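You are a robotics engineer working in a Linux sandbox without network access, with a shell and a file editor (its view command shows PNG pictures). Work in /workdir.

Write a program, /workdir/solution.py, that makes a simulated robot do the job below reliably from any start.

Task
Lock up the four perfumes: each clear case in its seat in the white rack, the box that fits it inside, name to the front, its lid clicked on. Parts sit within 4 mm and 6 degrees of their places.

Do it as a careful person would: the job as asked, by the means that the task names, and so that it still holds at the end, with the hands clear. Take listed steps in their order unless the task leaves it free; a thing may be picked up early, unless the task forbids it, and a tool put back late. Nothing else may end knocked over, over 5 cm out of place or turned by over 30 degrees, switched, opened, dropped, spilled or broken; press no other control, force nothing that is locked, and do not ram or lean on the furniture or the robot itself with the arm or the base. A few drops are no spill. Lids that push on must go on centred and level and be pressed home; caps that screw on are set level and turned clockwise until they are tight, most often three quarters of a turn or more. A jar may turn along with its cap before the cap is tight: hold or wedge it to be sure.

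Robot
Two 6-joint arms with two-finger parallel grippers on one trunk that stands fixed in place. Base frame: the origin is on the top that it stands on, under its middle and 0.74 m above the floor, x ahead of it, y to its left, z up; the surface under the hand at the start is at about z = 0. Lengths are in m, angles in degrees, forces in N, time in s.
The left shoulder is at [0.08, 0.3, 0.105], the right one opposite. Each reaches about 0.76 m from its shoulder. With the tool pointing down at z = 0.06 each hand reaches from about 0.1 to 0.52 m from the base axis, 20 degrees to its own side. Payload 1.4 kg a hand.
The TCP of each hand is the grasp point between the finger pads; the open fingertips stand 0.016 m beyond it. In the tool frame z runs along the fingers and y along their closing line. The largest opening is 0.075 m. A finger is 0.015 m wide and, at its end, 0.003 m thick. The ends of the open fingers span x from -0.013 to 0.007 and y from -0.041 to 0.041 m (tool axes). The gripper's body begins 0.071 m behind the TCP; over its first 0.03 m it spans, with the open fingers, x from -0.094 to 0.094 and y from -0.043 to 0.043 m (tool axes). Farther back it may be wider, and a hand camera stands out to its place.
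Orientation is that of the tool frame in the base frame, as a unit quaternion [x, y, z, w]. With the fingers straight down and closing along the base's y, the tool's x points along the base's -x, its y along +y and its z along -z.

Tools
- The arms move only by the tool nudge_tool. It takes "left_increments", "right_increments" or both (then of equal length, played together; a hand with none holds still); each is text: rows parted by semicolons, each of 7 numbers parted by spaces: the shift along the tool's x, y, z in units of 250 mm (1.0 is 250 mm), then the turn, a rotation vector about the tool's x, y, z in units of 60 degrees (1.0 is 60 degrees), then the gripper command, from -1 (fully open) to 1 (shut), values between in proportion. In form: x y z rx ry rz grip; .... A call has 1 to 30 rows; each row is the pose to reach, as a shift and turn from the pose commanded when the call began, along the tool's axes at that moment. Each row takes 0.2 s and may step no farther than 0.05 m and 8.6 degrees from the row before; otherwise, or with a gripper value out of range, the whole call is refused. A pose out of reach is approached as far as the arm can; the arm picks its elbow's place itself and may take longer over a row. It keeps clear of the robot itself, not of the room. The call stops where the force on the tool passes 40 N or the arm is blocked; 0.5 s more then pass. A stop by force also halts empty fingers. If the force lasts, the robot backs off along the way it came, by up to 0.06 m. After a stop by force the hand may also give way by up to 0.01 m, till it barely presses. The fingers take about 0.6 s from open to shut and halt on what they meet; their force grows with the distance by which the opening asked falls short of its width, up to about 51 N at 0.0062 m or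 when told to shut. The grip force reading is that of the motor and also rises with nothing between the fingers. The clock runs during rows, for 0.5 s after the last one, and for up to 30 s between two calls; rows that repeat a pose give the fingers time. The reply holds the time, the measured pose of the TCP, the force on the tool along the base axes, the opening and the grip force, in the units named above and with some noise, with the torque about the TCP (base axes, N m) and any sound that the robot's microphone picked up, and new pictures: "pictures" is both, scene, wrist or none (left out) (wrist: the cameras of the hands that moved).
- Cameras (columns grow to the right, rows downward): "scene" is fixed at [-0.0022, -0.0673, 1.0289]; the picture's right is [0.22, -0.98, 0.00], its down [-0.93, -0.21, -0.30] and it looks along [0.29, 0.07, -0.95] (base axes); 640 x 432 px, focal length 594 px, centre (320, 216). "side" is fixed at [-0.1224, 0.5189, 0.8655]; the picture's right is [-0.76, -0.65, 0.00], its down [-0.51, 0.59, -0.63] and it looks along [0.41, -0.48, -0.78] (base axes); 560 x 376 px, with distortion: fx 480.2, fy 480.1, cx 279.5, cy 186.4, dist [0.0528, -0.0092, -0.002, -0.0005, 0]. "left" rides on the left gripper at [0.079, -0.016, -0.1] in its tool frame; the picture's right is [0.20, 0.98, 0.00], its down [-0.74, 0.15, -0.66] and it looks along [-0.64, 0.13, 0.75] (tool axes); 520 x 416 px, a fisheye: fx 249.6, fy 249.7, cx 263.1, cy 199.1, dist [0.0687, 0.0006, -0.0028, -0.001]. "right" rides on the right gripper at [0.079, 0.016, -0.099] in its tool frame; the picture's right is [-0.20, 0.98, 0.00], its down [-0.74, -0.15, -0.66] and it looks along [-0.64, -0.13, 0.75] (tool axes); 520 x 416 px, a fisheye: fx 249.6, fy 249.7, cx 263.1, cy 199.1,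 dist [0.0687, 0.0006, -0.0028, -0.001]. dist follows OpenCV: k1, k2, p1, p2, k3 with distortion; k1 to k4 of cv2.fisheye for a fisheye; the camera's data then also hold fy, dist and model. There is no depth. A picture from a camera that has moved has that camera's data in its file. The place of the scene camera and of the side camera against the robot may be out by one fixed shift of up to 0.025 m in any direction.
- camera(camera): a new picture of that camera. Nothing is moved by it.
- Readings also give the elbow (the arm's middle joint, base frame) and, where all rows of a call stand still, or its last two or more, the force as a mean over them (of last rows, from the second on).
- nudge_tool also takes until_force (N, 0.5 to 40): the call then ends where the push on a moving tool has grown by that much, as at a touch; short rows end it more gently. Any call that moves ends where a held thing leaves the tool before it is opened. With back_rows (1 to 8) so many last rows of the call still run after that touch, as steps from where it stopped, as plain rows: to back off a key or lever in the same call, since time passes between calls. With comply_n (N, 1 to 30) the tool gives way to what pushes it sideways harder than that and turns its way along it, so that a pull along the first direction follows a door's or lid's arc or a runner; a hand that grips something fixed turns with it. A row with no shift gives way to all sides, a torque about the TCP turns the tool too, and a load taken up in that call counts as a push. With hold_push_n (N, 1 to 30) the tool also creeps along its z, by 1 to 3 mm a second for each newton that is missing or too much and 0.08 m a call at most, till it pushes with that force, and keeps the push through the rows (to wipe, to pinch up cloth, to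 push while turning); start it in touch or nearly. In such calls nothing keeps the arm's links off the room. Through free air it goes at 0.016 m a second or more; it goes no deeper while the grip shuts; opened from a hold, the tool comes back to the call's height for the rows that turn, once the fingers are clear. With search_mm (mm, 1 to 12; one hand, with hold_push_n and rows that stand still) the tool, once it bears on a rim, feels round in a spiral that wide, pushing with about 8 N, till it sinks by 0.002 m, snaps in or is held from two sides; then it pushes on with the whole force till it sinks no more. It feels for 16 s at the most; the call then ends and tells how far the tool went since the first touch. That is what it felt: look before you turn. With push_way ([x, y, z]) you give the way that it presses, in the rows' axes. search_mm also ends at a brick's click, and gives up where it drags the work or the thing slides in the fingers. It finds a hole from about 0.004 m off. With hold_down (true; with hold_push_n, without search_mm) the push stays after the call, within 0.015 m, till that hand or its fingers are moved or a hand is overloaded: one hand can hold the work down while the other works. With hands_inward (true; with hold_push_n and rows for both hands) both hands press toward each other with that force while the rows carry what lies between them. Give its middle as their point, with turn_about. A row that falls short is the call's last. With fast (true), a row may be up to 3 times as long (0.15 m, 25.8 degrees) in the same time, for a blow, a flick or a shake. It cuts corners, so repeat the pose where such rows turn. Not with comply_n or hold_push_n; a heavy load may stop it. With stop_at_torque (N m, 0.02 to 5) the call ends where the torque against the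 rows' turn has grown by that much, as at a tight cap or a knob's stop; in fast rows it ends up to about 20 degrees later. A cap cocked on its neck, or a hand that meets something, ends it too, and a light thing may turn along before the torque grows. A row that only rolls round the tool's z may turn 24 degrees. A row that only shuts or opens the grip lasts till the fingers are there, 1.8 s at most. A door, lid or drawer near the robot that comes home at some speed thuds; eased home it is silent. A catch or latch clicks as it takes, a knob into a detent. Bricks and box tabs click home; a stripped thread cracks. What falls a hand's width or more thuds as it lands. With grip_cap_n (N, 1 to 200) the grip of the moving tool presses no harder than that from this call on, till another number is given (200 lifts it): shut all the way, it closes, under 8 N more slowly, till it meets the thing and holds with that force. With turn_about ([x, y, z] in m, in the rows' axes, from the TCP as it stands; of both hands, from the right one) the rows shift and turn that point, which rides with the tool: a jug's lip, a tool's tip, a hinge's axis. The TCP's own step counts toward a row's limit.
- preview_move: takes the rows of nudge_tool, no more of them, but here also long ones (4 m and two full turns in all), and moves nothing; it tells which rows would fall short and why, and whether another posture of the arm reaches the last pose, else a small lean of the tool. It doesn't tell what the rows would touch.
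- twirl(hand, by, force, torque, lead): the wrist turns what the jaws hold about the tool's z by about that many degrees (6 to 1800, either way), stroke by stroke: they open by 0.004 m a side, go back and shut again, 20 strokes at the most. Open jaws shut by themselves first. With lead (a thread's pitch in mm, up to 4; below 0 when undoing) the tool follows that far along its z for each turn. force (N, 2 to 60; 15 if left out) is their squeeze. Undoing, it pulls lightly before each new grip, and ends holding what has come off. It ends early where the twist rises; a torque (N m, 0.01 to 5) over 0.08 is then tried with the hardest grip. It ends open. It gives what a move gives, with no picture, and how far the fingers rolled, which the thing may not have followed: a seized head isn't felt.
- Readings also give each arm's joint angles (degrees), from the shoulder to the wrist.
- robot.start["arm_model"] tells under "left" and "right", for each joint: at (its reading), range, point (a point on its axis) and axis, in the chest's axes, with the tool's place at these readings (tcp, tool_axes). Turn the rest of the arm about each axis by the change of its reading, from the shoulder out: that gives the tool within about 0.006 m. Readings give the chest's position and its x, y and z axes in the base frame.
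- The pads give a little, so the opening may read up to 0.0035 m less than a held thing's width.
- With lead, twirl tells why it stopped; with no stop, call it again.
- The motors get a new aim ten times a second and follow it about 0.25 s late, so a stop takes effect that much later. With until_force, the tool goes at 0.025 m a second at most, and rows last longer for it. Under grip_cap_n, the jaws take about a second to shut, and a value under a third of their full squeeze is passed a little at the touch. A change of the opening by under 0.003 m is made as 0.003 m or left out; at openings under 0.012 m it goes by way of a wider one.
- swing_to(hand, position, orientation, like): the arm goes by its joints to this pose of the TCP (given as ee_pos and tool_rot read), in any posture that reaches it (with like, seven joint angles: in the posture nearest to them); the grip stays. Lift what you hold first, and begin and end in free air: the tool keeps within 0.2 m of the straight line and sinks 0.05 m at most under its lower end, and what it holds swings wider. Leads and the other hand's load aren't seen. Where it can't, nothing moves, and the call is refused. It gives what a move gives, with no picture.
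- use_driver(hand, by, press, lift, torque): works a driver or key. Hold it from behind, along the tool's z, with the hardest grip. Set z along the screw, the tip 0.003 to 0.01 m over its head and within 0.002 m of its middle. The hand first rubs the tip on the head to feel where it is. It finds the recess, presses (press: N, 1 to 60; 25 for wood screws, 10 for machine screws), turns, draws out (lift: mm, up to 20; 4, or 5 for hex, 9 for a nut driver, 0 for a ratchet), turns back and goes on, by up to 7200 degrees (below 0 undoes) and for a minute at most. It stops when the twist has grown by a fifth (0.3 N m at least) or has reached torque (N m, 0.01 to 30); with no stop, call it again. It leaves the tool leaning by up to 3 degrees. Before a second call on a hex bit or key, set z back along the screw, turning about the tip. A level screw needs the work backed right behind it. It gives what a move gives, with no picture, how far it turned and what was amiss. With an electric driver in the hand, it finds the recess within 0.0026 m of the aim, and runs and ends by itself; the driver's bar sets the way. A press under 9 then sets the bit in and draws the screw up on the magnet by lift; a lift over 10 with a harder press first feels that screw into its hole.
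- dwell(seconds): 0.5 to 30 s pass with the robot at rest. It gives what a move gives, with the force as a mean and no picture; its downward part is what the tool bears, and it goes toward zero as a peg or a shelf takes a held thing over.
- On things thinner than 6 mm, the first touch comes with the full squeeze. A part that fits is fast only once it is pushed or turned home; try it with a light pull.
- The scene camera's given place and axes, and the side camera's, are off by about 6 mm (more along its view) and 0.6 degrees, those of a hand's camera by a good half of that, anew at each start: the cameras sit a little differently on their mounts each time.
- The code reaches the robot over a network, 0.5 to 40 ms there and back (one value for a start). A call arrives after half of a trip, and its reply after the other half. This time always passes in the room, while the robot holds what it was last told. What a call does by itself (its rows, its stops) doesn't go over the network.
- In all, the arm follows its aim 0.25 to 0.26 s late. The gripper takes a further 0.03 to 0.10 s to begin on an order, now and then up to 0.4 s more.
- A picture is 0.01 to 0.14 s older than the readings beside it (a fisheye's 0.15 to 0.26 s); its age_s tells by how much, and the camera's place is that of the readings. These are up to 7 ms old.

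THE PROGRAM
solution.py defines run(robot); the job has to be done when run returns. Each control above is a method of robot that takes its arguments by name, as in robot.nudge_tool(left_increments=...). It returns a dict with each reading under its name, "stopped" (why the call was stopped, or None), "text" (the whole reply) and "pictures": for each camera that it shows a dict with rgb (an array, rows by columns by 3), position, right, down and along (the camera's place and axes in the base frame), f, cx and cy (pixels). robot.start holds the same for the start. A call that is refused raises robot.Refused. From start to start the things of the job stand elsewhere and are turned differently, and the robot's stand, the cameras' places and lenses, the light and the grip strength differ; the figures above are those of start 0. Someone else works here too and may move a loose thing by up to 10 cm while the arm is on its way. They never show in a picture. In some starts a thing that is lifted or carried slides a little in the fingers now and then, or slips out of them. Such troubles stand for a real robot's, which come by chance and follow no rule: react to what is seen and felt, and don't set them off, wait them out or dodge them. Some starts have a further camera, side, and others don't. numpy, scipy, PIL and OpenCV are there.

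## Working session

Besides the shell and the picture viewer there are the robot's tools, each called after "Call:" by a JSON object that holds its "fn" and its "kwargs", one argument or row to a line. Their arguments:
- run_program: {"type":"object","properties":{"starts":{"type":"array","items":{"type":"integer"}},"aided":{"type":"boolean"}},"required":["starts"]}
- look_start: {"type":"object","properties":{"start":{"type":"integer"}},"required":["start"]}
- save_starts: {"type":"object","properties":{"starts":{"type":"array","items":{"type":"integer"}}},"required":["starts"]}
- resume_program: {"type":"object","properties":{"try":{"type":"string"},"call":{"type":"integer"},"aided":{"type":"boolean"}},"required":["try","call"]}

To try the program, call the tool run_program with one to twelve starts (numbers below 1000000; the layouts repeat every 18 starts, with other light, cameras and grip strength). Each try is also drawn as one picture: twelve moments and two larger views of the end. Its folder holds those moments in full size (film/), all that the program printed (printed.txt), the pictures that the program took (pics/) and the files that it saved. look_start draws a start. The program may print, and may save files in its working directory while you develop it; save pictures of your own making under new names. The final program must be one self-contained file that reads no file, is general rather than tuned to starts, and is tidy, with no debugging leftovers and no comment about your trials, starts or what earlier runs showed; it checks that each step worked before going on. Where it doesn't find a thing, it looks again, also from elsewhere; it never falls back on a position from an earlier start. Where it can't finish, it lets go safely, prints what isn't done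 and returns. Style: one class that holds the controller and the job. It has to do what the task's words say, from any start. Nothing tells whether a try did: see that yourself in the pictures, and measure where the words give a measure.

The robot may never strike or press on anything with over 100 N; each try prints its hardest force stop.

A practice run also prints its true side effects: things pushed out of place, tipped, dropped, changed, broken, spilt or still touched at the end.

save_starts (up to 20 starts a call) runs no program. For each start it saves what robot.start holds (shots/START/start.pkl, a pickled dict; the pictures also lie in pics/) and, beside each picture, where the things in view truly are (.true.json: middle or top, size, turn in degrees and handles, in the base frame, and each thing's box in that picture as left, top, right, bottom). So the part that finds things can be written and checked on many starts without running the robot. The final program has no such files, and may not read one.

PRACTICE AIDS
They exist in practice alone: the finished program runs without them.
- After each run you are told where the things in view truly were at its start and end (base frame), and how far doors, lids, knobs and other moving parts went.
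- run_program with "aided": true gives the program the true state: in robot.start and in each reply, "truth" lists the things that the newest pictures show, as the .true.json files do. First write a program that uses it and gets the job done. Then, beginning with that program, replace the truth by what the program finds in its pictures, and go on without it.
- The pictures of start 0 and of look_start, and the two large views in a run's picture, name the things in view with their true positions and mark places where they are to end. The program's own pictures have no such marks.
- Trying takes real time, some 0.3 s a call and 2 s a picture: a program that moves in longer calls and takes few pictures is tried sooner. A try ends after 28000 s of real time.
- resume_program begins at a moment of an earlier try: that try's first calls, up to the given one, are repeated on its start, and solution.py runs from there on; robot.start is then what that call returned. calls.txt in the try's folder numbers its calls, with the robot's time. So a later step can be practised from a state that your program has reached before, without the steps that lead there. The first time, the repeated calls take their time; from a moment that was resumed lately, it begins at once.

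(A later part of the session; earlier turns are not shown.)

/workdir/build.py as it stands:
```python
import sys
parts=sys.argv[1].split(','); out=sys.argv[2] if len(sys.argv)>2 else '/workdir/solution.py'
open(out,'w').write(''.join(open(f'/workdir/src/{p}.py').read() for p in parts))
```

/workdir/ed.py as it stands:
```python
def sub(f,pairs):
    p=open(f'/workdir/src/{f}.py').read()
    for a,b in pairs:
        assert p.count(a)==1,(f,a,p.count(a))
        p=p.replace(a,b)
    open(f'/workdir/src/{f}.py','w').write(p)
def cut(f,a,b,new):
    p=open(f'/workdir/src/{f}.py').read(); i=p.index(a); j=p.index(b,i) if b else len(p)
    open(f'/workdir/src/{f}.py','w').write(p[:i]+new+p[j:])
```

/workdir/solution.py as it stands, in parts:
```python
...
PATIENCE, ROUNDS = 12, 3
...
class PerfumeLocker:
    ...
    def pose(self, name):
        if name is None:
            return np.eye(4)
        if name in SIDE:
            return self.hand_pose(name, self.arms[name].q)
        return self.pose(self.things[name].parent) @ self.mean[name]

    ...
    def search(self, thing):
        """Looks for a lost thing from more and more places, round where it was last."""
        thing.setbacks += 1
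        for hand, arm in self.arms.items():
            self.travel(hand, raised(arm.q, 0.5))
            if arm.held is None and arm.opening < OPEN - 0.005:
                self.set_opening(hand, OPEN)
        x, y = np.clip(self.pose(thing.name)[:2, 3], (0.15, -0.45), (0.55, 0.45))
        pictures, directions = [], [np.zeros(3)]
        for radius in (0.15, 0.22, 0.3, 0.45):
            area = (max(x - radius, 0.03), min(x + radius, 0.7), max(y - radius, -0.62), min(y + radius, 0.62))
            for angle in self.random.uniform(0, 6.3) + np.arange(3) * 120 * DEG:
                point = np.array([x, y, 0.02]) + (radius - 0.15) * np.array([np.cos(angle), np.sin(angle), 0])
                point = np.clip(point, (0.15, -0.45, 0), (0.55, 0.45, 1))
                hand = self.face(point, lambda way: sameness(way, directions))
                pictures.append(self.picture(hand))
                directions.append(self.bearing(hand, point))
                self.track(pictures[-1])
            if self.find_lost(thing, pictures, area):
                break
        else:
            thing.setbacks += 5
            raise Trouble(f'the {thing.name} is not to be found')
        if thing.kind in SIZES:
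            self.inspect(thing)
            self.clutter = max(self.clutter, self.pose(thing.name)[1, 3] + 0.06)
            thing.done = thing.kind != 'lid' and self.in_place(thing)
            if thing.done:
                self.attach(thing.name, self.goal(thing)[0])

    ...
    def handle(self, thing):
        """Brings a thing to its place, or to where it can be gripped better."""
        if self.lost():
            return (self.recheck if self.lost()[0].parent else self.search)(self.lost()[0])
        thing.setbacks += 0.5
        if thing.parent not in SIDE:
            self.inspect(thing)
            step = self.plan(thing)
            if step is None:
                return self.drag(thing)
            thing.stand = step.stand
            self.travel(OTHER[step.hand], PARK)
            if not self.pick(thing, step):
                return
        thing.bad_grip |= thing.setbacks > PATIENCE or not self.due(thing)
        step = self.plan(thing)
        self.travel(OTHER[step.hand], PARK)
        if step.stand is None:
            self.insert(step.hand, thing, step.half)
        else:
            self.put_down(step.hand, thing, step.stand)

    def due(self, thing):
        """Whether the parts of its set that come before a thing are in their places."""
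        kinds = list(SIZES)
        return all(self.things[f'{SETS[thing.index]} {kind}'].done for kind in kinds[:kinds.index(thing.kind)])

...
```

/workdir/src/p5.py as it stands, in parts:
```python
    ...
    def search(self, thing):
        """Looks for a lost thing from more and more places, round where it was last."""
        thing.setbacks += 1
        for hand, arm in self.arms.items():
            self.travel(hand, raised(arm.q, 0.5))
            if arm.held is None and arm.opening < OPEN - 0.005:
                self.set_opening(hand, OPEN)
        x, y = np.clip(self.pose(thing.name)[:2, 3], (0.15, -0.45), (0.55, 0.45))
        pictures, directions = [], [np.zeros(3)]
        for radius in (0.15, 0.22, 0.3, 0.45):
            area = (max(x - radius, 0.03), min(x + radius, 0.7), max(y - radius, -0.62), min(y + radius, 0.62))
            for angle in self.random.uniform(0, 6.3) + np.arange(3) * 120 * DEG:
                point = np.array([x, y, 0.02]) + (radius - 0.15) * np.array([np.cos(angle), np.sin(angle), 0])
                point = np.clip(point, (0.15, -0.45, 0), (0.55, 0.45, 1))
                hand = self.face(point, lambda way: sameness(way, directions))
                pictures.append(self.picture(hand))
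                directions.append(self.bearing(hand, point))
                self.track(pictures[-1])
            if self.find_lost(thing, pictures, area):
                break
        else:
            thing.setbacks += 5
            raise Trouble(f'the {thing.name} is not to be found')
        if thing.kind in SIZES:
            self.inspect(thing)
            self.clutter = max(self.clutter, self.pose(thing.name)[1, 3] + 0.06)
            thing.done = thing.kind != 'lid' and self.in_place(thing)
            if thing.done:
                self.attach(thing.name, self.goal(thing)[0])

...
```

```bash
cd /workdir; cp -r src src_v6; python3 - <<'EOF'
from ed import *
sub('p5',[("""        \"\"\"Looks for a lost thing from more and more places, round where it was last.\"\"\"""",
"""        \"\"\"Looks for a lost thing from more and more places round where it was last, but not among the testers.\"\"\""""),
("""        pictures, directions = [], [np.zeros(3)]
        for radius in (0.15, 0.22, 0.3, 0.45):
            area = (max(x - radius, 0.03), min(x + radius, 0.7), max(y - radius, -0.62), min(y + radius, 0.62))
""","""        pictures, directions, border = [], [np.zeros(3)], self.clutter + 0.04 * (thing.kind == 'case')
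        for radius in (0.15, 0.22, 0.3, 0.45):
            area = (max(x - radius, 0.03), min(x + radius, 0.7), max(y - radius, -0.62), min(y + radius, border))
""")])
EOF
cat src/p2.py src/p4.py
```

```text
    # ------------------------------------------------------------------ pictures and edges

    @staticmethod
    def outline(kind, size):
        """Points on a thing's edges.

        An edge is a CORNER between the faces with the normals a and b, or else a STEP or a LINE
        on the face with the normal a, with b across it, toward the side that is less like the thing.
        """
        (w, d, h), (x, y, z), edges = size, np.eye(3), []

        def rectangle(middle, u, v, style, normal, sign=1):
            for p, q in ((u, v), (-u, v), (v, u), (-v, u)):
                edges.append((middle + p - q, middle + p + q, style, normal, sign * unit(p)))

        if kind == 'rack':
            rectangle(h * z, w / 2 * x, d / 2 * y, STEP, z)
            rectangle(-d / 2 * y + (h / 2 + 0.0008) * z, STRIP[0] / 2 * x, STRIP[1] / 2 * z, STEP, -y, -1)
            del edges[3]
            for seat, case in zip(SEATS, SIZES['case']):
                for style, out, up in ((CORNER, SEAT_ROOM + CHAMFER, h), (STEP, SEAT_ROOM, h - CHAMFER)):
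                    rectangle(seat * x + up * z, (case[0] / 2 + out) * x, (case[1] / 2 + out) * y, style, z, -1)
                    edges[-4:] = [(*e[:3], z, unit(z + e[4])) if style == CORNER else (*e[:3], unit(z + e[4]), unit(e[4] - z))
                                  for e in edges[-4:]]
        elif kind == 'leaflet':
            up, normal, foot = np.array([0, 0.5, 0.866]), np.array([0, -0.866, 0.5]), np.array([0, -d / 2, 0.002])
            edges += [(foot + s * up - 0.2 * x, foot + s * up + 0.2 * x, LINE, normal, up) for s in (0.009, 0.138, 0.268)]
            edges += [(foot + s * x + 0.01 * up, foot + s * x + 0.268 * up, LINE, normal, x) for s in (-0.203, -0.068, 0.068, 0.203)]
        else:
            if kind == 'case':
                for height in (RINGS[0], h - RINGS[1]):
                    rectangle(height * z, (w / 2 - RING_INSET) * x, (d / 2 - RING_INSET) * y, LINE, 0 * z)
            else:
                rectangle(0 * z, w / 2 * x, d / 2 * y, CORNER, -z)
            rectangle(h * z, w / 2 * x, d / 2 * y, CORNER, z)
            edges += [(a * w / 2 * x + b * d / 2 * y, a * w / 2 * x + b * d / 2 * y + h * z, CORNER, a * x, b * y)
                      for a in (-1, 1) for b in (-1, 1)]
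        rows = []
        for k, (start, end, style, a, b) in enumerate(edges):
            length = np.linalg.norm(end - start)
            count = max(3, int(length / {'rack': 0.006, 'leaflet': 0.012, 'case': 0.004}.get(kind, 0.003)))
            rows += [(start + (end - start) * s / length, unit(end - start), style, a, b, k)
                     for s in np.linspace(0.003, length - 0.003, count)]
        if kind == 'lid':
            for k, angle in enumerate(np.arange(12) * 30 * DEG):
                out = np.array([np.cos(angle), np.sin(angle), 0])
                rows.append((h * z + DOT * out, np.cross(z, out), STEP, z, -out, len(edges) + k // 3))
        return SimpleNamespace(**dict(zip(('points', 'along', 'style', 'a', 'b', 'edge'), map(np.array, zip(*rows)))))

    @staticmethod
    def project(picture, points):
        """Pixels of points in the camera's frame."""
        lens = picture.lens
        radius = np.hypot(points[..., 0], points[..., 1]) + 1e-9
        angle = np.minimum(np.arctan2(radius, points[..., 2]), 1.5)
        k, square = [float(v) for v in lens['dist']], angle * angle
        scale = angle * (1 + square * (k[0] + square * (k[1] + square * (k[2] + square * k[3])))) / radius
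        return np.stack([lens['f'] * points[..., 0] * scale + lens['cx'], lens['fy'] * points[..., 1] * scale + lens['cy']], -1)

    @staticmethod
    def lookup(image, pixels):
        """The nearest pixels' values; outside the picture, those of its border."""
        return image[np.clip(pixels[..., 1] + 0.5, 0, image.shape[0] - 1).astype(np.int32),
                     np.clip(pixels[..., 0] + 0.5, 0, image.shape[1] - 1).astype(np.int32)]

    def picture(self, hand):
        """A new picture of the hand's camera, with its colours balanced and the gripper masked out."""
        arm, data = self.arms[hand], self.robot.camera(camera=hand)['pictures'][hand]
        if arm.camera is None:
            axes = Rotation.from_matrix(np.array([data['right'], data['down'], data['along']]).T)
            arm.camera = inv(chain(hand, arm.q)[-1]) @ frame(axes.as_matrix(), data['position'])
        rgb = data['rgb'].astype(np.float32)
        picture = SimpleNamespace(hand=hand, lens=data, q=arm.q, side=arm.side, cues={}, used=set())
        logs = np.log(rgb[::3, ::3] + 10)
        level = np.percentile(logs[..., 1], 90)
        chroma = (logs - logs[..., 1:2])[logs[..., 1] > level - 0.4]
        arm.white = np.median(chroma, 0) if arm.white is None else arm.white
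        for _ in range(4):
            near = np.linalg.norm(chroma - arm.white, axis=1)
            arm.white = np.median(chroma[near <= max(0.07, np.percentile(near, 5))], 0)
        picture.rgb = ((rgb + 10) / np.exp(level + arm.white)).astype(np.float32)
        picture.free = self.free_pixels(picture)
        return picture

    def free_pixels(self, picture):
        """Where the picture shows neither a gripper nor the lens's rim."""
        lens, camera = picture.lens, inv(self.camera_pose(picture))
        rows, columns = np.indices(picture.rgb.shape[:2])
        grippers = {hand: np.zeros(rows.shape, np.uint8) for hand in SIDE}
        for hand in SIDE:
            points = self.hand_points(self.reply[hand + '_grip_width'])
            fingers = points[points[:, 3] == 0, :3]
            for part in (fingers[fingers[:, 1] > 0], fingers[fingers[:, 1] < 0],
                         box_points((0.09, 0.1, 0.06), (3, 9, 5)) + [-0.045, 0, -0.13]):
                part = apply(camera @ self.pose(hand), part)
                if part[:, 2].min() > 0:
                    cv2.fillConvexPoly(grippers[hand], cv2.convexHull(self.project(picture, part).astype(np.int32)), 1)
        own, dark = grippers[picture.hand], cv2.blur(picture.rgb.max(2), (3, 3)) < 0.55
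        hidden = (cv2.dilate(own, np.ones((21, 21))) > 0) & dark | (cv2.erode(own, np.ones((15, 15))) > 0)
        hidden |= (cv2.erode(grippers[OTHER[picture.hand]], np.ones((3, 3))) > 0) & dark
        hidden |= np.hypot(columns - lens['cx'], rows - lens['cy']) > 288
        hidden[[0, -1]] = hidden[:, [0, -1]] = True
        return cv2.dilate(hidden.astype(np.uint8), np.ones((7, 7))) == 0

    @staticmethod
    def cue(picture, thing):
        """How much each pixel looks like the thing: about 1 on it and 0 on the table."""
        key = (thing.kind, thing.index if thing.kind == 'box' else None)
        if key not in picture.cues:
            red, green, blue = cv2.split(np.log(cv2.GaussianBlur(picture.rgb, (0, 0), 0.6)))
            if thing.kind == 'case':
                cue = np.clip(((green + blue) / 2 - red) / 0.1, -2, 4) * np.clip((green + 1.5) / 0.5, 0, 1)
            elif thing.kind == 'rack':
                cue = 1 + green / 0.3
            elif thing.kind == 'lid':
                cue = np.clip((-np.maximum(np.maximum(red, green), blue) - 0.3) / 0.6, -0.3, 1.3)
            elif thing.kind == 'leaflet':
                grey = cv2.GaussianBlur(green, (0, 0), 0.5)
                cue = np.clip(cv2.morphologyEx(grey, cv2.MORPH_BLACKHAT, np.ones((7, 7))) / 0.06, 0, 1.5)
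            else:
                hue, least, most = BOX_COLOURS[thing.index]
                strength = np.hypot(red - green, blue - green)
                off = np.angle(np.exp(1j * (np.arctan2(blue - green, red - green) - hue * DEG)))
                cue = np.exp(-(off / (30 * DEG)) ** 4) * np.clip(strength / least, 0, 1) * np.clip(4 - 3 * strength / most, 0, 1)
            picture.cues[key] = cue.astype(np.float32)
        return picture.cues[key]

    def unhidden(self, eye, points, thing):
        """Which points of a thing no other thing hides from the eye (all in the table's frame). Cases blur a box."""
        free, blurred = np.ones(points.shape[:-1], bool), thing is not None and thing.kind == 'box'
        for other in self.things.values():
            if other.found and other is not thing and (other.kind != 'case' or blurred):
                pose, size = self.block(other)
                T = inv(pose @ shift(0, 0, size[2] / 2))
                start = apply(T, eye[None])[0]
                way, half = apply(T, points) - start + 1e-12, size / 2 + 0.001
                a, b = (-half - start) / way, (half - start) / way
                enter, leave = np.minimum(a, b).max(-1), np.maximum(a, b).min(-1)
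                free &= ~((enter < leave) & (enter < 1) & (leave > 0))
        return free

    def edges_in_view(self, picture, thing, pose):
        """The thing's edge points that show if it has this pose in the camera's frame."""
        model, camera = thing.outline, self.pose(picture.hand) @ self.arms[picture.hand].camera
        points = apply(pose, model.points)
        pixels = self.project(picture, points)
        sight = unit(inv(pose)[:3, 3] - model.points)
        face_a, face_b = (sight * model.a).sum(1), (sight * model.b).sum(1)
        slope = np.stack([self.project(picture, points + 1e-5 * axis) - pixels for axis in pose[:3, :3].T], -1) / 1e-5
        along = np.einsum('nij,nj->ni', slope, model.along)
        normal = unit(along[:, ::-1] * [1, -1])
        gradient = np.einsum('ni,nij->nj', normal, slope)
        corner, solid = model.style == CORNER, thing.kind in ('box', 'lid')
        wide_a, wide_b = ((face > 0) & (np.abs(((self.project(picture, apply(pose, model.points - across * thing.size)) - pixels)
                                                * normal).sum(1)) > 4 * solid)
                          for face, across in ((face_a, model.b), (face_b, model.a)))
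        inner = corner & wide_a & wide_b & solid
        shown = np.where(corner, (wide_a != wide_b) | inner, (face_a > 0.2 * (np.abs(model.a).max(1) > 0.8)) | ~model.a.any(1))
        shown &= self.lookup(picture.free, pixels) & self.unhidden(camera[:3, 3], apply(camera, points), thing)
        if thing.kind == 'case':
            shown &= corner | (model.points[:, 2] > RINGS[1]) | (np.abs(face_b + 0.29) > 0.21)  # a wall seen aslant dims the lower ring
        shown &= np.linalg.norm(along, axis=1) > 0.25 * np.linalg.norm(slope, axis=(1, 2)) / np.sqrt(2)
        outward = np.where((gradient * (model.b + model.a * corner[:, None])).sum(1) < 0, -1, 1)[:, None]
        blur, radius = ROUNDING.get(thing.kind, (0, 0))
        cut = (corner & ~inner) * (blur + radius * (np.abs(gradient) * np.abs(model.a + model.b)).sum(1))
        pixels = pixels - cut[:, None] * normal * outward
        return SimpleNamespace(
            pixels=pixels[shown], normal=(normal * outward)[shown], inner=inner[shown], index=np.flatnonzero(shown),
            J=(np.c_[gradient, np.cross(model.points, gradient)] * outward)[shown],
            line=model.style[shown] == LINE, edge=model.edge[shown])

    def edge_strength(self, picture, thing, edges, reach):
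        """How well an edge fits at each half pixel across each edge point; 1 is a clear edge."""
        offsets = np.arange(-2 * reach - 5, 2 * reach + 6) / 2
        grid = edges.pixels[:, None] + offsets[:, None] * edges.normal[:, None]
        along, image = edges.normal[:, None, ::-1] * [1, -1], np.dstack([self.cue(picture, thing), picture.rgb])
        profile = np.mean([cv2.remap(image, (grid + s * along).astype(np.float32), None, cv2.INTER_CUBIC,
                                     borderMode=cv2.BORDER_REPLICATE) for s in (-2, -1, 0, 1, 2)], 0)
        cue, rgb, middle = profile[..., 0], profile[..., 1:], profile[:, 5:-5, 0]
        fall = cue[:, 3:-7] - cue[:, 7:-3]
        if thing.kind in ('case', 'leaflet'):
            ridge = middle - (cue[:, :-10] + cue[:, 10:]) / 2
            light = np.log(np.maximum(rgb[..., 1], 0.02))
            if thing.kind == 'case':
                flanks = np.maximum(light[:, :-10], light[:, 10:])
                ridge = np.maximum(ridge, 2 * (light[:, 5:-5] - flanks) * (flanks < -0.7))
                ridge = np.maximum(ridge, 1.3 * (np.minimum(light[:, :-10], light[:, 10:]) - light[:, 5:-5]) * (middle > 0.15))
            step = np.clip(fall / 0.2, -1, 2) * 0.6 + np.clip((light[:, 7:-3] - light[:, 3:-7]) / 0.08, -0.5, 2) * 0.5
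            strength = np.where(edges.line[:, None], ridge / 0.3, step)
        else:
            change = np.linalg.norm(rgb[:, 3:-7] - rgb[:, 7:-3], axis=2) / (0.1 + rgb.mean((1, 2)))[:, None] / 0.15
            strength = change * np.where(edges.inner[:, None], 0.7, np.where(fall > -0.02, 1, 0.3 * (thing.kind == 'box')))
        return np.maximum(strength, 0) * self.lookup(picture.free, grid[:, 5:-5])

    def search_step(self, strength, J, mean, cov):
        """The twist, drawn from the given spread, that lays the most edge points on edges."""
        weight, table = np.linalg.inv(cov), np.minimum(strength, 1.3).astype(np.float32) ** 0.7
        table -= 0.7 * cv2.blur(table, (25, 1))
        centre, scatter, rows = np.zeros(6), cov, np.arange(len(J))
        for _ in range(9):
            width = np.sqrt(np.einsum('ij,jk,ik', J, scatter, J) / len(J))
            smooth = cv2.GaussianBlur(cv2.dilate(table, np.ones((1, 2 * int(0.4 * width) + 1))), (0, 1), max(0.5, 0.3 * width))
            tries = centre + self.random.standard_normal((700, 6)) @ np.linalg.cholesky(scatter + 1e-14 * np.eye(6)).T
            columns = np.clip(2 * tries @ J.T + table.shape[1] / 2, 0, table.shape[1] - 1).astype(int)
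            score = 100 * smooth[rows, columns].mean(1) - 0.7 * (((tries - mean) @ weight) * (tries - mean)).sum(1)
            best = tries[np.argsort(-score)[:35]]
            centre, scatter = best.mean(0), 0.9 * np.cov(best.T) + 0.2 * scatter
        return best[:5].mean(0)

    def fit(self, picture, thing, guess, cov):
        """Fits a thing's edges, from a guess of its pose in the camera's frame and that guess's covariance."""
        pose, limit = guess, 40
        for stage in range(6):
            edges = self.edges_in_view(picture, thing, pose)
            if (~edges.inner).sum() < 12:
                return None
            J, back = edges.J, to_twist(inv(pose) @ guess)
            reach = int(np.clip(3 * np.sqrt(np.einsum('ij,jk,ik', J, cov, J) / len(J)), 3, limit))
            strength = self.edge_strength(picture, thing, edges, reach)
            if reach > 3:
                near = np.linalg.inv(np.linalg.inv(cov) + J.T @ J / len(J) / limit ** 2 * 4)
                pose = pose @ from_twist(self.search_step(strength, J, back, near if stage else cov))
                limit = max(3, reach // 3)
                continue
            offsets, rows = np.arange(-6, 7) / 2, np.arange(len(J))
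            k = np.clip((strength * np.exp(-offsets ** 2 / 10)).argmax(1), 1, 11)
            k = np.clip(k + np.argmax([strength[rows, k + i] for i in (-1, 0, 1)], 0) - 1, 1, 11)
            before, peak, after = (strength[rows, k + i] for i in (-1, 0, 1))
            found = offsets[k] + 0.5 * np.clip(0.5 * (before - after) / np.minimum(before - 2 * peak + after, -1e-6), -1, 1)
            clear, step = np.clip(peak, 0, 1) ** 2 * (peak > 0.3), np.zeros(6)
            for _ in range(6):
                share = clear / (1 + ((found - J @ step) / 0.7) ** 2) ** 2
                weight = share / (0.35 ** 2 + np.bincount(edges.edge, share)[edges.edge] * 0.25 ** 2)
                information = J.T @ (J * weight[:, None])
                step = np.linalg.solve(information + np.linalg.inv(cov), J.T @ (weight * found) + np.linalg.solve(cov, back))
            pose, limit = pose @ from_twist(step), 3
            if stage > 0 and np.abs(J @ step).mean() < 0.15 or stage == 5:
                break
        error = found - J @ step
        matched = ((np.abs(error) < 1) & (peak > 0.4))[~edges.inner]
        return SimpleNamespace(pose=pose, information=information, pull=J.T @ (weight * error), edges=edges, error=error,
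                               weight=share, quality=matched.mean(), count=len(matched), peak=peak)

    def measure(self, picture, thing, slack, drop=0):
        """Fits a thing near where it is expected, or a drop below; slack is how far it may have moved unseen."""
        hand, mount = picture.hand, self.arms[picture.hand].camera
        pose, J = self.relative(hand, thing.name)
        cov = J @ self.cov @ J.T + slack @ slack.T + np.diag(spread(0.0005, 0.3) ** 2)
        return self.fit(picture, thing, inv(mount) @ shift(*-drop * self.pose(hand)[2, :3]) @ pose, cov)

    def evidence(self, picture, thing, fit):
        """A fit as measurements for the filter."""
        pose, J = self.relative(picture.hand, thing.name)
        scale = spread(0.001, 1)
        values, vectors = np.linalg.eigh(fit.information * np.outer(scale, scale))
        values, vectors = values[values > 1e-3], vectors[:, values > 1e-3]
        offset = to_twist(inv(pose) @ self.arms[picture.hand].camera @ fit.pose) / scale
        residual = vectors.T @ offset + vectors.T @ (fit.pull * scale) / values
        weight = 1 / np.sqrt(1 / values + 0.1 ** 2)
        return weight[:, None] * (vectors.T / scale) @ J, weight * residual

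    # ------------------------------------------------------------------ moving

    def send(self, hand, aims, passed=(), **options):
        """Plays aims for the joints, a row for each, with more rows where a step is too long.

        passed lists the readings at which joints turn back on the way.
        """
        arm, rows = self.arms[hand], []
        aims = np.clip(aims, LOW, HIGH)
        for a, b in zip([arm.aim, *aims], aims):
            step = to_twist(inv(chain(hand, a)[-1]) @ chain(hand, b)[-1])
            count = int(max(np.linalg.norm(step[:3]) / 0.04, np.linalg.norm(step[3:]) / (7 * DEG))) + 1
            rows += list(np.linspace(a, b, count + 1)[1:])
        for part in (np.array(rows[k:k + 30]) for k in range(0, len(rows), 30)):
            steps = inv(chain(hand, arm.aim)[-1]) @ chain(hand, part)[-1]
            text = ';'.join(' '.join(f'{v:.6f}' for v in (*(to_twist(T) / spread(0.25, 60)), arm.grip)) for T in steps)
            self.reply = self.robot.nudge_tool(**{hand + '_increments': text}, **options)
            self.snapped |= any(sound in str(self.reply.get('heard')) for sound in ('snap', 'click'))
            stopped, reached = self.reply['stopped'], self.readings(hand)
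            short = stopped or 'out of reach' in self.reply['text']
            arm.aim, arm.adrift = (reached, True) if short else (part[-1], arm.adrift)
            slipped = arm.held and self.reply[hand + '_grip_width'] < arm.opening - 0.008
            if stopped or slipped:
                break
        self.arm_moved(hand, [reached] if stopped else [*passed, reached])
        if slipped:
            thing, arm.held = self.things[arm.held], None
            self.attach(thing.name, None)
            thing.found, thing.fallen = False, True
            raise Trouble('it slipped out of the fingers')
        if stopped or 'meet the other arm' in self.reply['text']:
            raise Trouble(stopped or 'the other arm is in the way')

    def follow(self, hand, path, pace=0.1, halt=True):
        """Moves along a path of readings. Each joint's aim leads by what its friction holds back."""
        arm, aims = self.arms[hand], []
        lead = arm.aim - arm.q
        for a, b in zip([arm.q, *path], path):
            lead = np.where(np.abs(b - a) > 0.05 * DEG, np.sign(b - a) * BAND, lead)
            shares = np.linspace(0, 1, int(np.abs(b - a).max() / pace) + 2 + halt)[1:, None]
            aims += list(a + (b - a) * ((1 - np.cos(np.pi * shares)) / 2 if halt else shares) + lead)
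        self.send(hand, aims + aims[-1:] * 2 + [path[-1]], path[:-1])

    def travel(self, hand, end):
        """Goes to the readings end on a free path."""
        arm = self.arms[hand]
        if np.abs(end - arm.q).max() > 1.5 * DEG:
            self.follow(hand, self.route(hand, end)[1:])
        if arm.adrift:
            self.attempt(self.anchor, hand)

    def anchor(self, hand):
        """Sets the aim outright, as it is only known roughly after a move that ended short."""
        arm = self.arms[hand]
        tool = chain(hand, arm.aim)[-1]
        self.reply = self.robot.swing_to(hand=hand, position=tool[:3, 3].tolist(), like=np.insert(arm.aim / DEG, 2, 0).tolist(),
                                         orientation=Rotation.from_matrix(tool[:3, :3]).as_quat().tolist())
        self.arm_moved(hand, [self.readings(hand)])
        arm.adrift = False

    def glide(self, hand, *poses, step=0.01):
        """Moves the tool in straight lines through these poses, as far as the arm reaches."""
        way = [self.pose(hand)]
        for pose in poses:
            start = way[-1]
            twist = to_twist(inv(start) @ pose)
            count = int(max(np.linalg.norm(twist[:3]), 0.2 * np.linalg.norm(twist[3:])) / step) + 1
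            way += [start @ from_twist(twist * share) for share in np.linspace(0, 1, count + 1)[1:]]
        sides = np.sign(np.diff(self.hand_joints(hand, np.array(way)), axis=0))
        path = self.hand_joints(hand, np.array(way[1:]), sides)
        path = path[np.logical_and.accumulate(((path > LOW - DEG) & (path < HIGH + DEG)).all(1))]
        if len(path):
            self.follow(hand, np.clip(path, LOW, HIGH), halt=False)

    def set_opening(self, hand, opening, **options):
        """Sets the fingers and returns how far apart they are."""
        arm = self.arms[hand]
        arm.grip = 1 - 2 * opening / OPEN
        self.send(hand, [arm.aim] * 3, **options)
        arm.opening = self.reply[hand + '_grip_width']
        return arm.opening

    def creep(self, hand, end, way):
        """Sets some joints finely: they draw back, then come slowly in the given way (1, -1, or 0 to stay)."""
        arm = self.arms[hand]
        end, row = np.where(way != 0, end, arm.aim), ((way > 0).astype(int), np.arange(6))
        last, back = end + way * arm.lead[row], 1.5 * DEG * way
        self.send(hand, [end - back - way * BAND] * 3 + list(np.linspace(last - back, last, 7)[1:]) + [last] * 2 + [end],
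                  [np.where(way != 0, end, arm.q) - back])
        arm.lead[row] -= 0.4 * way * np.clip(arm.q - end, -0.5 * DEG, 0.5 * DEG)

    def landing(self, hand, carried, target, q=None):
        """How an upright frame that the hand carries would meet its target if the shoulder alone lowered it.

        Returns its error there, how each joint changes that error, and the readings there.
        """
        q = np.array(self.arms[hand].q if q is None else q)
        for _ in range(3):
            error = to_twist(inv(target) @ self.hand_pose(hand, q) @ carried)
            J = adjoint(inv(self.mean[hand, 'mount'] @ carried)) @ jacobian(hand, q + self.mean[hand, 'zero'])
            q[1] -= error[2] / J[2, 1]
        return error, J, q

    def lower(self, hand, carried, target, pace=0.006):
        """Brings a carried frame to its target's height with the shoulder alone. Returns how far above it then is."""
        self.follow(hand, [self.landing(hand, carried, target)[2]], pace, halt=False)
        return (inv(target) @ self.pose(hand) @ carried)[2, 3]

    def settle(self, hand, carried, target, gap, levers, tolerance):
        """Trims the joints till a carried frame hangs over its target. Returns how far off it was at first.

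        The levers tell how much each of its six errors counts.
        """
        arm, levers = self.arms[hand], np.array(levers)
        subsets = (np.arange(1, 64)[:, None] >> np.arange(6) & 1).astype(bool)
        misses = []
        for tries in range(8):
            error, J, down = self.landing(hand, carried, target)
            height = (arm.q - down)[1] * J[2, 1]
            misses.append(np.hypot(np.linalg.norm(error * levers), max(0, gap - height - 0.004)))
            if misses[-1] < tolerance * (1 + tries / 10):
                break
            residual = np.r_[error * levers, 0.06 * (height - gap)]
            A = np.vstack([(J - np.outer(J[:, 1], J[2]) / J[2, 1]) * levers[:, None], 0.06 * J[2]])
            options = []
            for moving in subsets:
                B = A * moving
                step = -np.linalg.solve(B.T @ B + 0.004 ** 2 * np.eye(6), B.T @ residual)
                cost = np.sum((residual + B @ step) ** 2) + np.sum((B * SCATTER) ** 2) + 1e-9 * moving.sum()
                options.append((cost + max(0, gap - 0.003 - height - J[2] @ step), moving, step))
            _, moving, step = min(options, key=lambda o: o[0])
            way = np.where(np.abs(J[2]) > 0.1, -np.sign(J[2]), np.where(arm.side < 0, -1, 1)) * moving
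            self.creep(hand, arm.q + step + self.mean[hand, 'play'] * (way - arm.side), way)
        return misses[0]

    def push(self, hand, point, force):
        """Presses on a point of the table's frame with this force, by loading each joint with its share."""
        arm, tool = self.arms[hand], self.pose(hand)
        start, q = arm.aim, arm.q
        wrench = np.r_[force @ tool[:3, :3], np.cross(point - tool[:3, 3], force) @ tool[:3, :3]]
        load = jacobian(hand, q + self.mean[hand, 'zero']).T @ wrench / STIFFNESS
        last = q + load + np.clip(load / 2, -BAND, BAND)
        self.send(hand, list(np.linspace(start, last, 9)[1:]) + [last] * 2)
        self.send(hand, list(np.linspace(last, arm.q, 4)[1:]))
```

```bash
cd /workdir; python3 - <<'EOF'
from ed import *
sub('p5',[("""        x, y = np.clip(self.pose(thing.name)[:2, 3], (0.15, -0.45), (0.55, 0.45))
        pictures, directions, border = [], [np.zeros(3)], self.clutter + 0.04 * (thing.kind == 'case')
""","""        pictures, directions, border = [], [np.zeros(3)], self.clutter + 0.04 * (thing.kind == 'case')
        x, y = np.clip(self.pose(thing.name)[:2, 3], (0.15, -0.45), (0.55, min(border, 0.45)))
"""),
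("""        thing.bad_grip |= thing.setbacks > PATIENCE or not self.due(thing)
""","""        thing.bad_grip |= thing.setbacks > PATIENCE or not self.due(thing)  # it is then set down on the table
""")])
EOF
python3 build.py p0,p1,p2,p2b,p3,p4,p5; python3 - <<'EOF'
import re,ast
s=open('/workdir/solution.py').read(); ast.parse(s)
print(len(s.splitlines()),'lines; longest',max(map(len,s.splitlines())))
t=ast.parse(s)
names=[n.name for n in ast.walk(t) if isinstance(n,ast.FunctionDef)]+re.findall(r'^([A-Z_]+(?:, [A-Z_]+)*) =',s,re.M)
for n in names:
    for m in n.split(', '):
        if len(re.findall(r'\b'+m+r'\b',s))<2: print('unused',m)
for a in set(re.findall(r'(\w+)=',s)):
    pass
for a in ('peak','weight','error','index','edges','pull','cues','white','lead','centre'):
    print(a,len(re.findall(r'\.'+a+r'\b',s)),end='; ')
EOF
grep -n "fit\.\(error\|weight\|peak\|edges\)\|edges\.index" solution.py; cp solution.py final_v2.py
```

```text
1805 lines; longest 143
unused __init__
peak 0; weight 0; error 0; index 8; edges 0; pull 1; cues 3; white 6; lead 2; centre 4; 
```

```bash
cd /workdir; cat build.py; head -12 tv.py; grep -n "def drawfit" -A12 tv.py; cat src/dev.py; cat src/dev2.py | cut -c1-220
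```

```text
import sys
parts=sys.argv[1].split(','); out=sys.argv[2] if len(sys.argv)>2 else '/workdir/solution.py'
open(out,'w').write(''.join(open(f'/workdir/src/{p}.py').read() for p in parts))
from tp import *
class Replay:
    def __init__(s,L):
        s.start=L[0][2]; s.L=L; s.i=0
    def camera(s,camera): return s.L[s.i][2]
def survey(run,st):
    L=rlog(run,st); R=Replay(L); P=PerfumeLocker(R); pics=[]; TR=tmap(L[0][2].get('truth',[]))
    for i,(n,k,r) in enumerate(L):
        R.i=i
        if 'refused' in r or len(pics)>=16: continue
        if n=='nudge_tool':
            P.reply=r
23:def drawfit(im,f,sc=1,name=''):
24-    for u,e,pk in zip(f.edges.pixels,f.error,f.peak):
25-        cv2.circle(im,tuple(np.round(((u+.5)*sc-.5)*16).astype(int)),12,(0,255,0) if abs(e)<1 and pk>.4 else (255,0,0),-1,cv2.LINE_AA,4)
26-    cv2.putText(im,'%s%.2f'%(name,f.quality),tuple((f.edges.pixels.mean(0)*sc).astype(int)),0,.4,(0,0,255),1,cv2.LINE_AA)
27-if __name__=='__main__':
28-    P,pics,TR=survey(6,int(sys.argv[1]))
29-    for k,t in TR.items(): P.reset(k,None,tpose(t),spread([.0004,.0004,.0001],[.05,.05,.3]))
30-    ims=[]
31-    for i in [4,2,3,5,1,0,10,8,9,11,7,6,12,13,14,15]:
32-        p=pics[i]; recall(P,p); im=canvas(p); t0=time.time(); out=''
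33-        for kind in ('rack','lid','box','case','leaflet'):
34-            for t in P.things.values():
35-                if t.kind==kind and t.found:

def tname(t):
    k=t['name']
    if k=='perfume rack': return 'rack'
    if k=='perfume rack leaflet': return 'leaflet'
    if k=='perfume box':
        return 'box?'
    if k.endswith('security case'): return k.split()[0]+' case'
    if k.endswith('case lid'): return k.split()[0]+' lid'
def tmap(L):
    out={}
    for t in L:
        n=tname(t)
        if n=='box?': n=SETS[int(np.argmin([np.abs(np.sort(s)-np.sort(t['size'])).sum() for s in SIZES['box']]))]+' box'
        if n: out[n]=t
    return out
def tpose(t): return shift(t['centre'][0],t['centre'][1],t['foot_top_z'][0])@turn(2,t['yaw']*DEG)

import os as _os
np.set_printoptions(precision=1,suppress=True,linewidth=200)
TRUTH={}; MM=spread(.001,1)
def _wrap(name,before=None,after=None):
    fn=getattr(PerfumeLocker,name,None)
    if fn is None: return
    def w(s,*a,**k):
        if before: before(s,*a,**k)
        r=fn(s,*a,**k)
        if after: after(s,r,*a,**k)
        return r
    setattr(PerfumeLocker,name,w)
def _sn(n): return n[:2]+n.split()[-1][0] if ' ' in n else n[:4]
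_OUT=[]
def _say(s,*a): print('[%d %.0fs]'%(s.robot.n,s.reply['t']),*a,file=_OUT[0],flush=True)
def _state(s): return {k:v for k,v in s.__dict__.items() if k not in('robot','survey') and k[0]!='_'}
def _ck(s,*a,**k): _pk.dump((s.robot.pics,_state(s),TRUTH),open('ck_%d.pkl'%s.robot.n,'wb'))
_wrap('handle',before=_ck)
def _pl(s,o,t):
    if o is None: return _say(s,'NO PLAN',t.name)
    g=inv(s.mean[t.name]) if t.parent in SIDE else inv(s.pose(t.name))@o.tool
    if t.parent not in SIDE or (o.stand is None)!=(t.stand is None) or o.stand is not None and not np.allclose(o.stand,t.stand):
        _say(s,'PLAN' if t.parent not in SIDE else ' REPLAN',t.name,o.hand,'w%d t%d half%d'%(o.width*1000,round(np.arctan2(-g[2,0],-g[2,2])/DEG),o.half),'at',s.pose(t.name)[:3,3]*1000,'up%.1f'%s.pose(t.name)[2,2],'' if o
_wrap('plan',after=_pl)
_wrap('search',before=lambda s,t:_say(s,'SEARCH',t.name,s.pose(t.name)[:3,3]*1000),after=lambda s,r,t:_say(s,' FOUND',t.name,(s.pose(t.name)@[0,0,t.size[2]/2,1])[:3]*1000,'up%.1f'%s.pose(t.name)[2,2],'done',t.done,'TRUE'
_wrap('lower',after=lambda s,r,h,*a,**k:s.arms[h].held or _say(s,' lower short %.1f'%(r*1000),'F',np.array(s.reply[h+'_force'])))
_wrap('plan_drag',after=lambda s,r,t:_say(s,'DRAG',t.name,r[0],r[1][:3,3]*1000,'z',r[1][:3,2],'way',r[2][:3,3]*1000))
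_wrap('find_fingers',before=lambda s,p:setattr(s,'_cam',s.arms[p[0].hand].camera),after=lambda s,r,p:_say(s,'FINGERS',(s._cam-s.arms[p[0].hand].camera)[:3,3]*1000))
_wrap('recheck',after=lambda s,r,t:_say(s,' RECHECK',t.name,t.found,t.done))
_wrap('face',after=lambda s,h,*a:_say(s,' view',s.robot.pics+1,h,(s.pose(h)@s.arms[h].camera)[:3,3]*1000))
_wrap('survey',after=lambda s,r,j:_say(s,'SURVEY missing',[t.name for t in s.lost()],'marks',[round(s.orient(t),1) for t in s.things.values() if t.kind=='box']))
def _tb(s,p,slack=()):
    s._before={n:s.relative(p.hand,n)[0] for n,t in s.things.items() if t.found}
    TRUTH.update(tmap(s.robot.last.get('truth',[])))
    if slack and 'inner' not in p.cues:
        d=_state(s); d['things']={n:SimpleNamespace(**{k:v for k,v in t.__dict__.items() if k!='outline'}) for n,t in s.things.items()}; d.pop('reply')
        with open('states.pkl','ab') as f: _pk.dump((s.robot.pics,s.robot.n,d,slack),f)
def _true(s,n):
    t=s.things[n]; par,pose,depth=s.goal(t); TRUTH.update(tmap(s.robot.last.get('truth',[])))
    if n not in TRUTH or par not in TRUTH: return ''
    a,b=TRUTH[n],TRUTH[par]; R=turn(2,-b['yaw']*DEG)[:3,:3]
    if par!='rack' and R[1,0]<0: R=turn(2,np.pi)[:3,:3]@R
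    v=R@(np.array(a['centre'])-b['centre'])+[0,0,(s.things[par].size[2]-t.size[2])/2]-pose[:3,3]
    if np.abs(v[:2]).max()>.03: return ''
    P=s.pose(par); P=P@turn(2,np.pi) if P[1,0]>0 else P
    e=(inv(P@pose)@s.pose(n)@shift(0,0,t.size[2]/2))[:3,3]-[0,0,t.size[2]/2]
    return ' EST%s TRUE%s y%d t%d/%d'%(e*1000,v*1000,(a['yaw']-b['yaw']+90)%180-90,a['tilt'],b['tilt'])
def _ta(s,fits,p,slack=()):
    if not slack: return
    out=' '.join('%s%s:%d/%d'%('*' if n in slack else '',_sn(n),f.quality*100,f.count)+('' if n in p.used else '!') for n,f in fits.items() if f is not None and (n in slack or n=='rack' or f.quality<.4 and f.count>40 or 
    for n in slack:
        out+=' d%s'%(to_twist(inv(s._before[n])@s.relative(p.hand,n)[0])/MM)
        if s.things[n].kind in SIZES: out+=_true(s,n)
    _say(s,' pic',s.robot.pics,p.hand[0],out)
_wrap('track',_tb,_ta)
_wrap('set_opening',after=lambda s,r,h,o,**k:o==0 and _say(s,' grip %.1f f%.1f centre %.1f'%(r*1000,s.reply[h+'_finger_force'],s.arms[h].centre*1000)))
def _sb(s,h,c,target,*a): s._e0=s.landing(h,c,target)[0]/MM; s._n0=s.robot.n
def _sa(s,r,h,c,target,*a):
    e,J,q=s.landing(h,c,target); _say(s,' settle',s._e0[:2],'->',(e/MM)[[0,1,3,4,5]],'n',s.robot.n-s._n0,'h %.1f'%((s.arms[h].q-q)[1]*J[2,1]*1000))
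_wrap('settle',_sb,_sa)
def _rel(s,h):
    n=s.arms[h].held
    if not n: return ''
    par,pose,depth=s.goal(s.things[n]); T=inv(s.pose(par)@pose)@s.pose(n)
    if T[0,0]<0: T=turn(2,np.pi)@T
    return to_twist(T)/MM
def _fa(s,r,h,path,pace=.1,halt=True):
    if not halt and s.arms[h].held and abs(_rel(s,h)[:2]).max()<30: _say(s,' moved F',np.array(s.reply[h+'_force']),'rel',_rel(s,h))
_wrap('follow',after=_fa)
_wrap('push',after=lambda s,r,h,pt,f:_say(s,' push',f,'rel',_rel(s,h),'clicked',s.snapped))
def _sda(s,r,h,*a,**k):
    extra=[l for l in s.reply['text'].split('\n') if not l.startswith(('t:','left_','right_','chest','left joints','right joints','stops so','head pan'))]
    if extra: _say(s,' NOTE',extra)
_wrap('send',after=_sda)
def _att(s,step,*a):
    try: step(*a); return True
    except (Trouble,s.robot.Refused,np.linalg.LinAlgError) as e:
        _say(s,'TROUBLE',getattr(a[0],'name',''),repr(e)[:150]); print('T',s.robot.n,getattr(a[0],'name',''),str(e)[:50]); return False
PerfumeLocker.attempt=_att
def run(robot):
    _OUT.append(open('dbg.txt','w')); t0=_tm.time(); rec=Rec(robot); P=PerfumeLocker(rec); TRUTH.update(tmap(robot.start.get('truth',[])))
    try:
        if robot.start.get('t',1)>0:
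            path=open('/workdir/resume.txt').read().strip(); rec.pics,d,T=_pk.load(open(path,'rb')); rec.n=int(path.split('_')[-1][:-4]); TRUTH.update(T)
            for n,t in d['things'].items(): t.outline=P.things[n].outline
            P.__dict__.update(d); P.survey=lambda j:None
        P.run()
    finally: print('calls',rec.n,'pics',rec.pics,'sim %.0f real %.0f cpu %.0f'%(P.reply['t'],_tm.time()-t0,_tm.process_time()))
```

```bash
cd /workdir; python3 - <<'EOF'
from ed import *
sub('p2',[("""        return SimpleNamespace(pose=pose, information=information, pull=J.T @ (weight * error), edges=edges, error=error,
                               weight=share, quality=matched.mean(), count=len(matched), peak=peak)
""","""        return SimpleNamespace(pose=pose, information=information, pull=J.T @ (weight * error),
                               quality=matched.mean(), count=len(matched))
"""),
("inner=inner[shown], index=np.flatnonzero(shown),","inner=inner[shown],")])
EOF
cat > build.py <<'EOF'
import sys
parts=sys.argv[1].split(','); out=sys.argv[2] if len(sys.argv)>2 else '/workdir/solution.py'
s=''.join(open(f'/workdir/src/{p}.py').read() for p in parts)
if 'dev' in parts:
    s=s.replace("quality=matched.mean(), count=len(matched))","quality=matched.mean(), count=len(matched), edges=edges, error=error, weight=share, peak=peak)")
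    s=s.replace("inner=inner[shown],","inner=inner[shown], index=np.flatnonzero(shown),")
open(out,'w').write(s)
EOF
head -8 tp.py; python3 build.py p0,p1,p2,p2b,p3,p4,p5; cp solution.py final_v2.py; python3 -c "import solution"
```

```text
import sys,time
exec(''.join(open(f'/workdir/src/{p}.py').read() for p in ('p0','p1','p2','p2b','p3','p4','p5','dev')))
from tools_a import *
np.set_printoptions(precision=3,suppress=True,linewidth=200)
def tname0(k):
    if k=='perfume rack': return 'rack'
    if k=='perfume rack leaflet': return 'leaflet'
    if k.startswith('box') and k[3:].isdigit(): return SETS[(int(k[3:])-36)//12]+' box'
```

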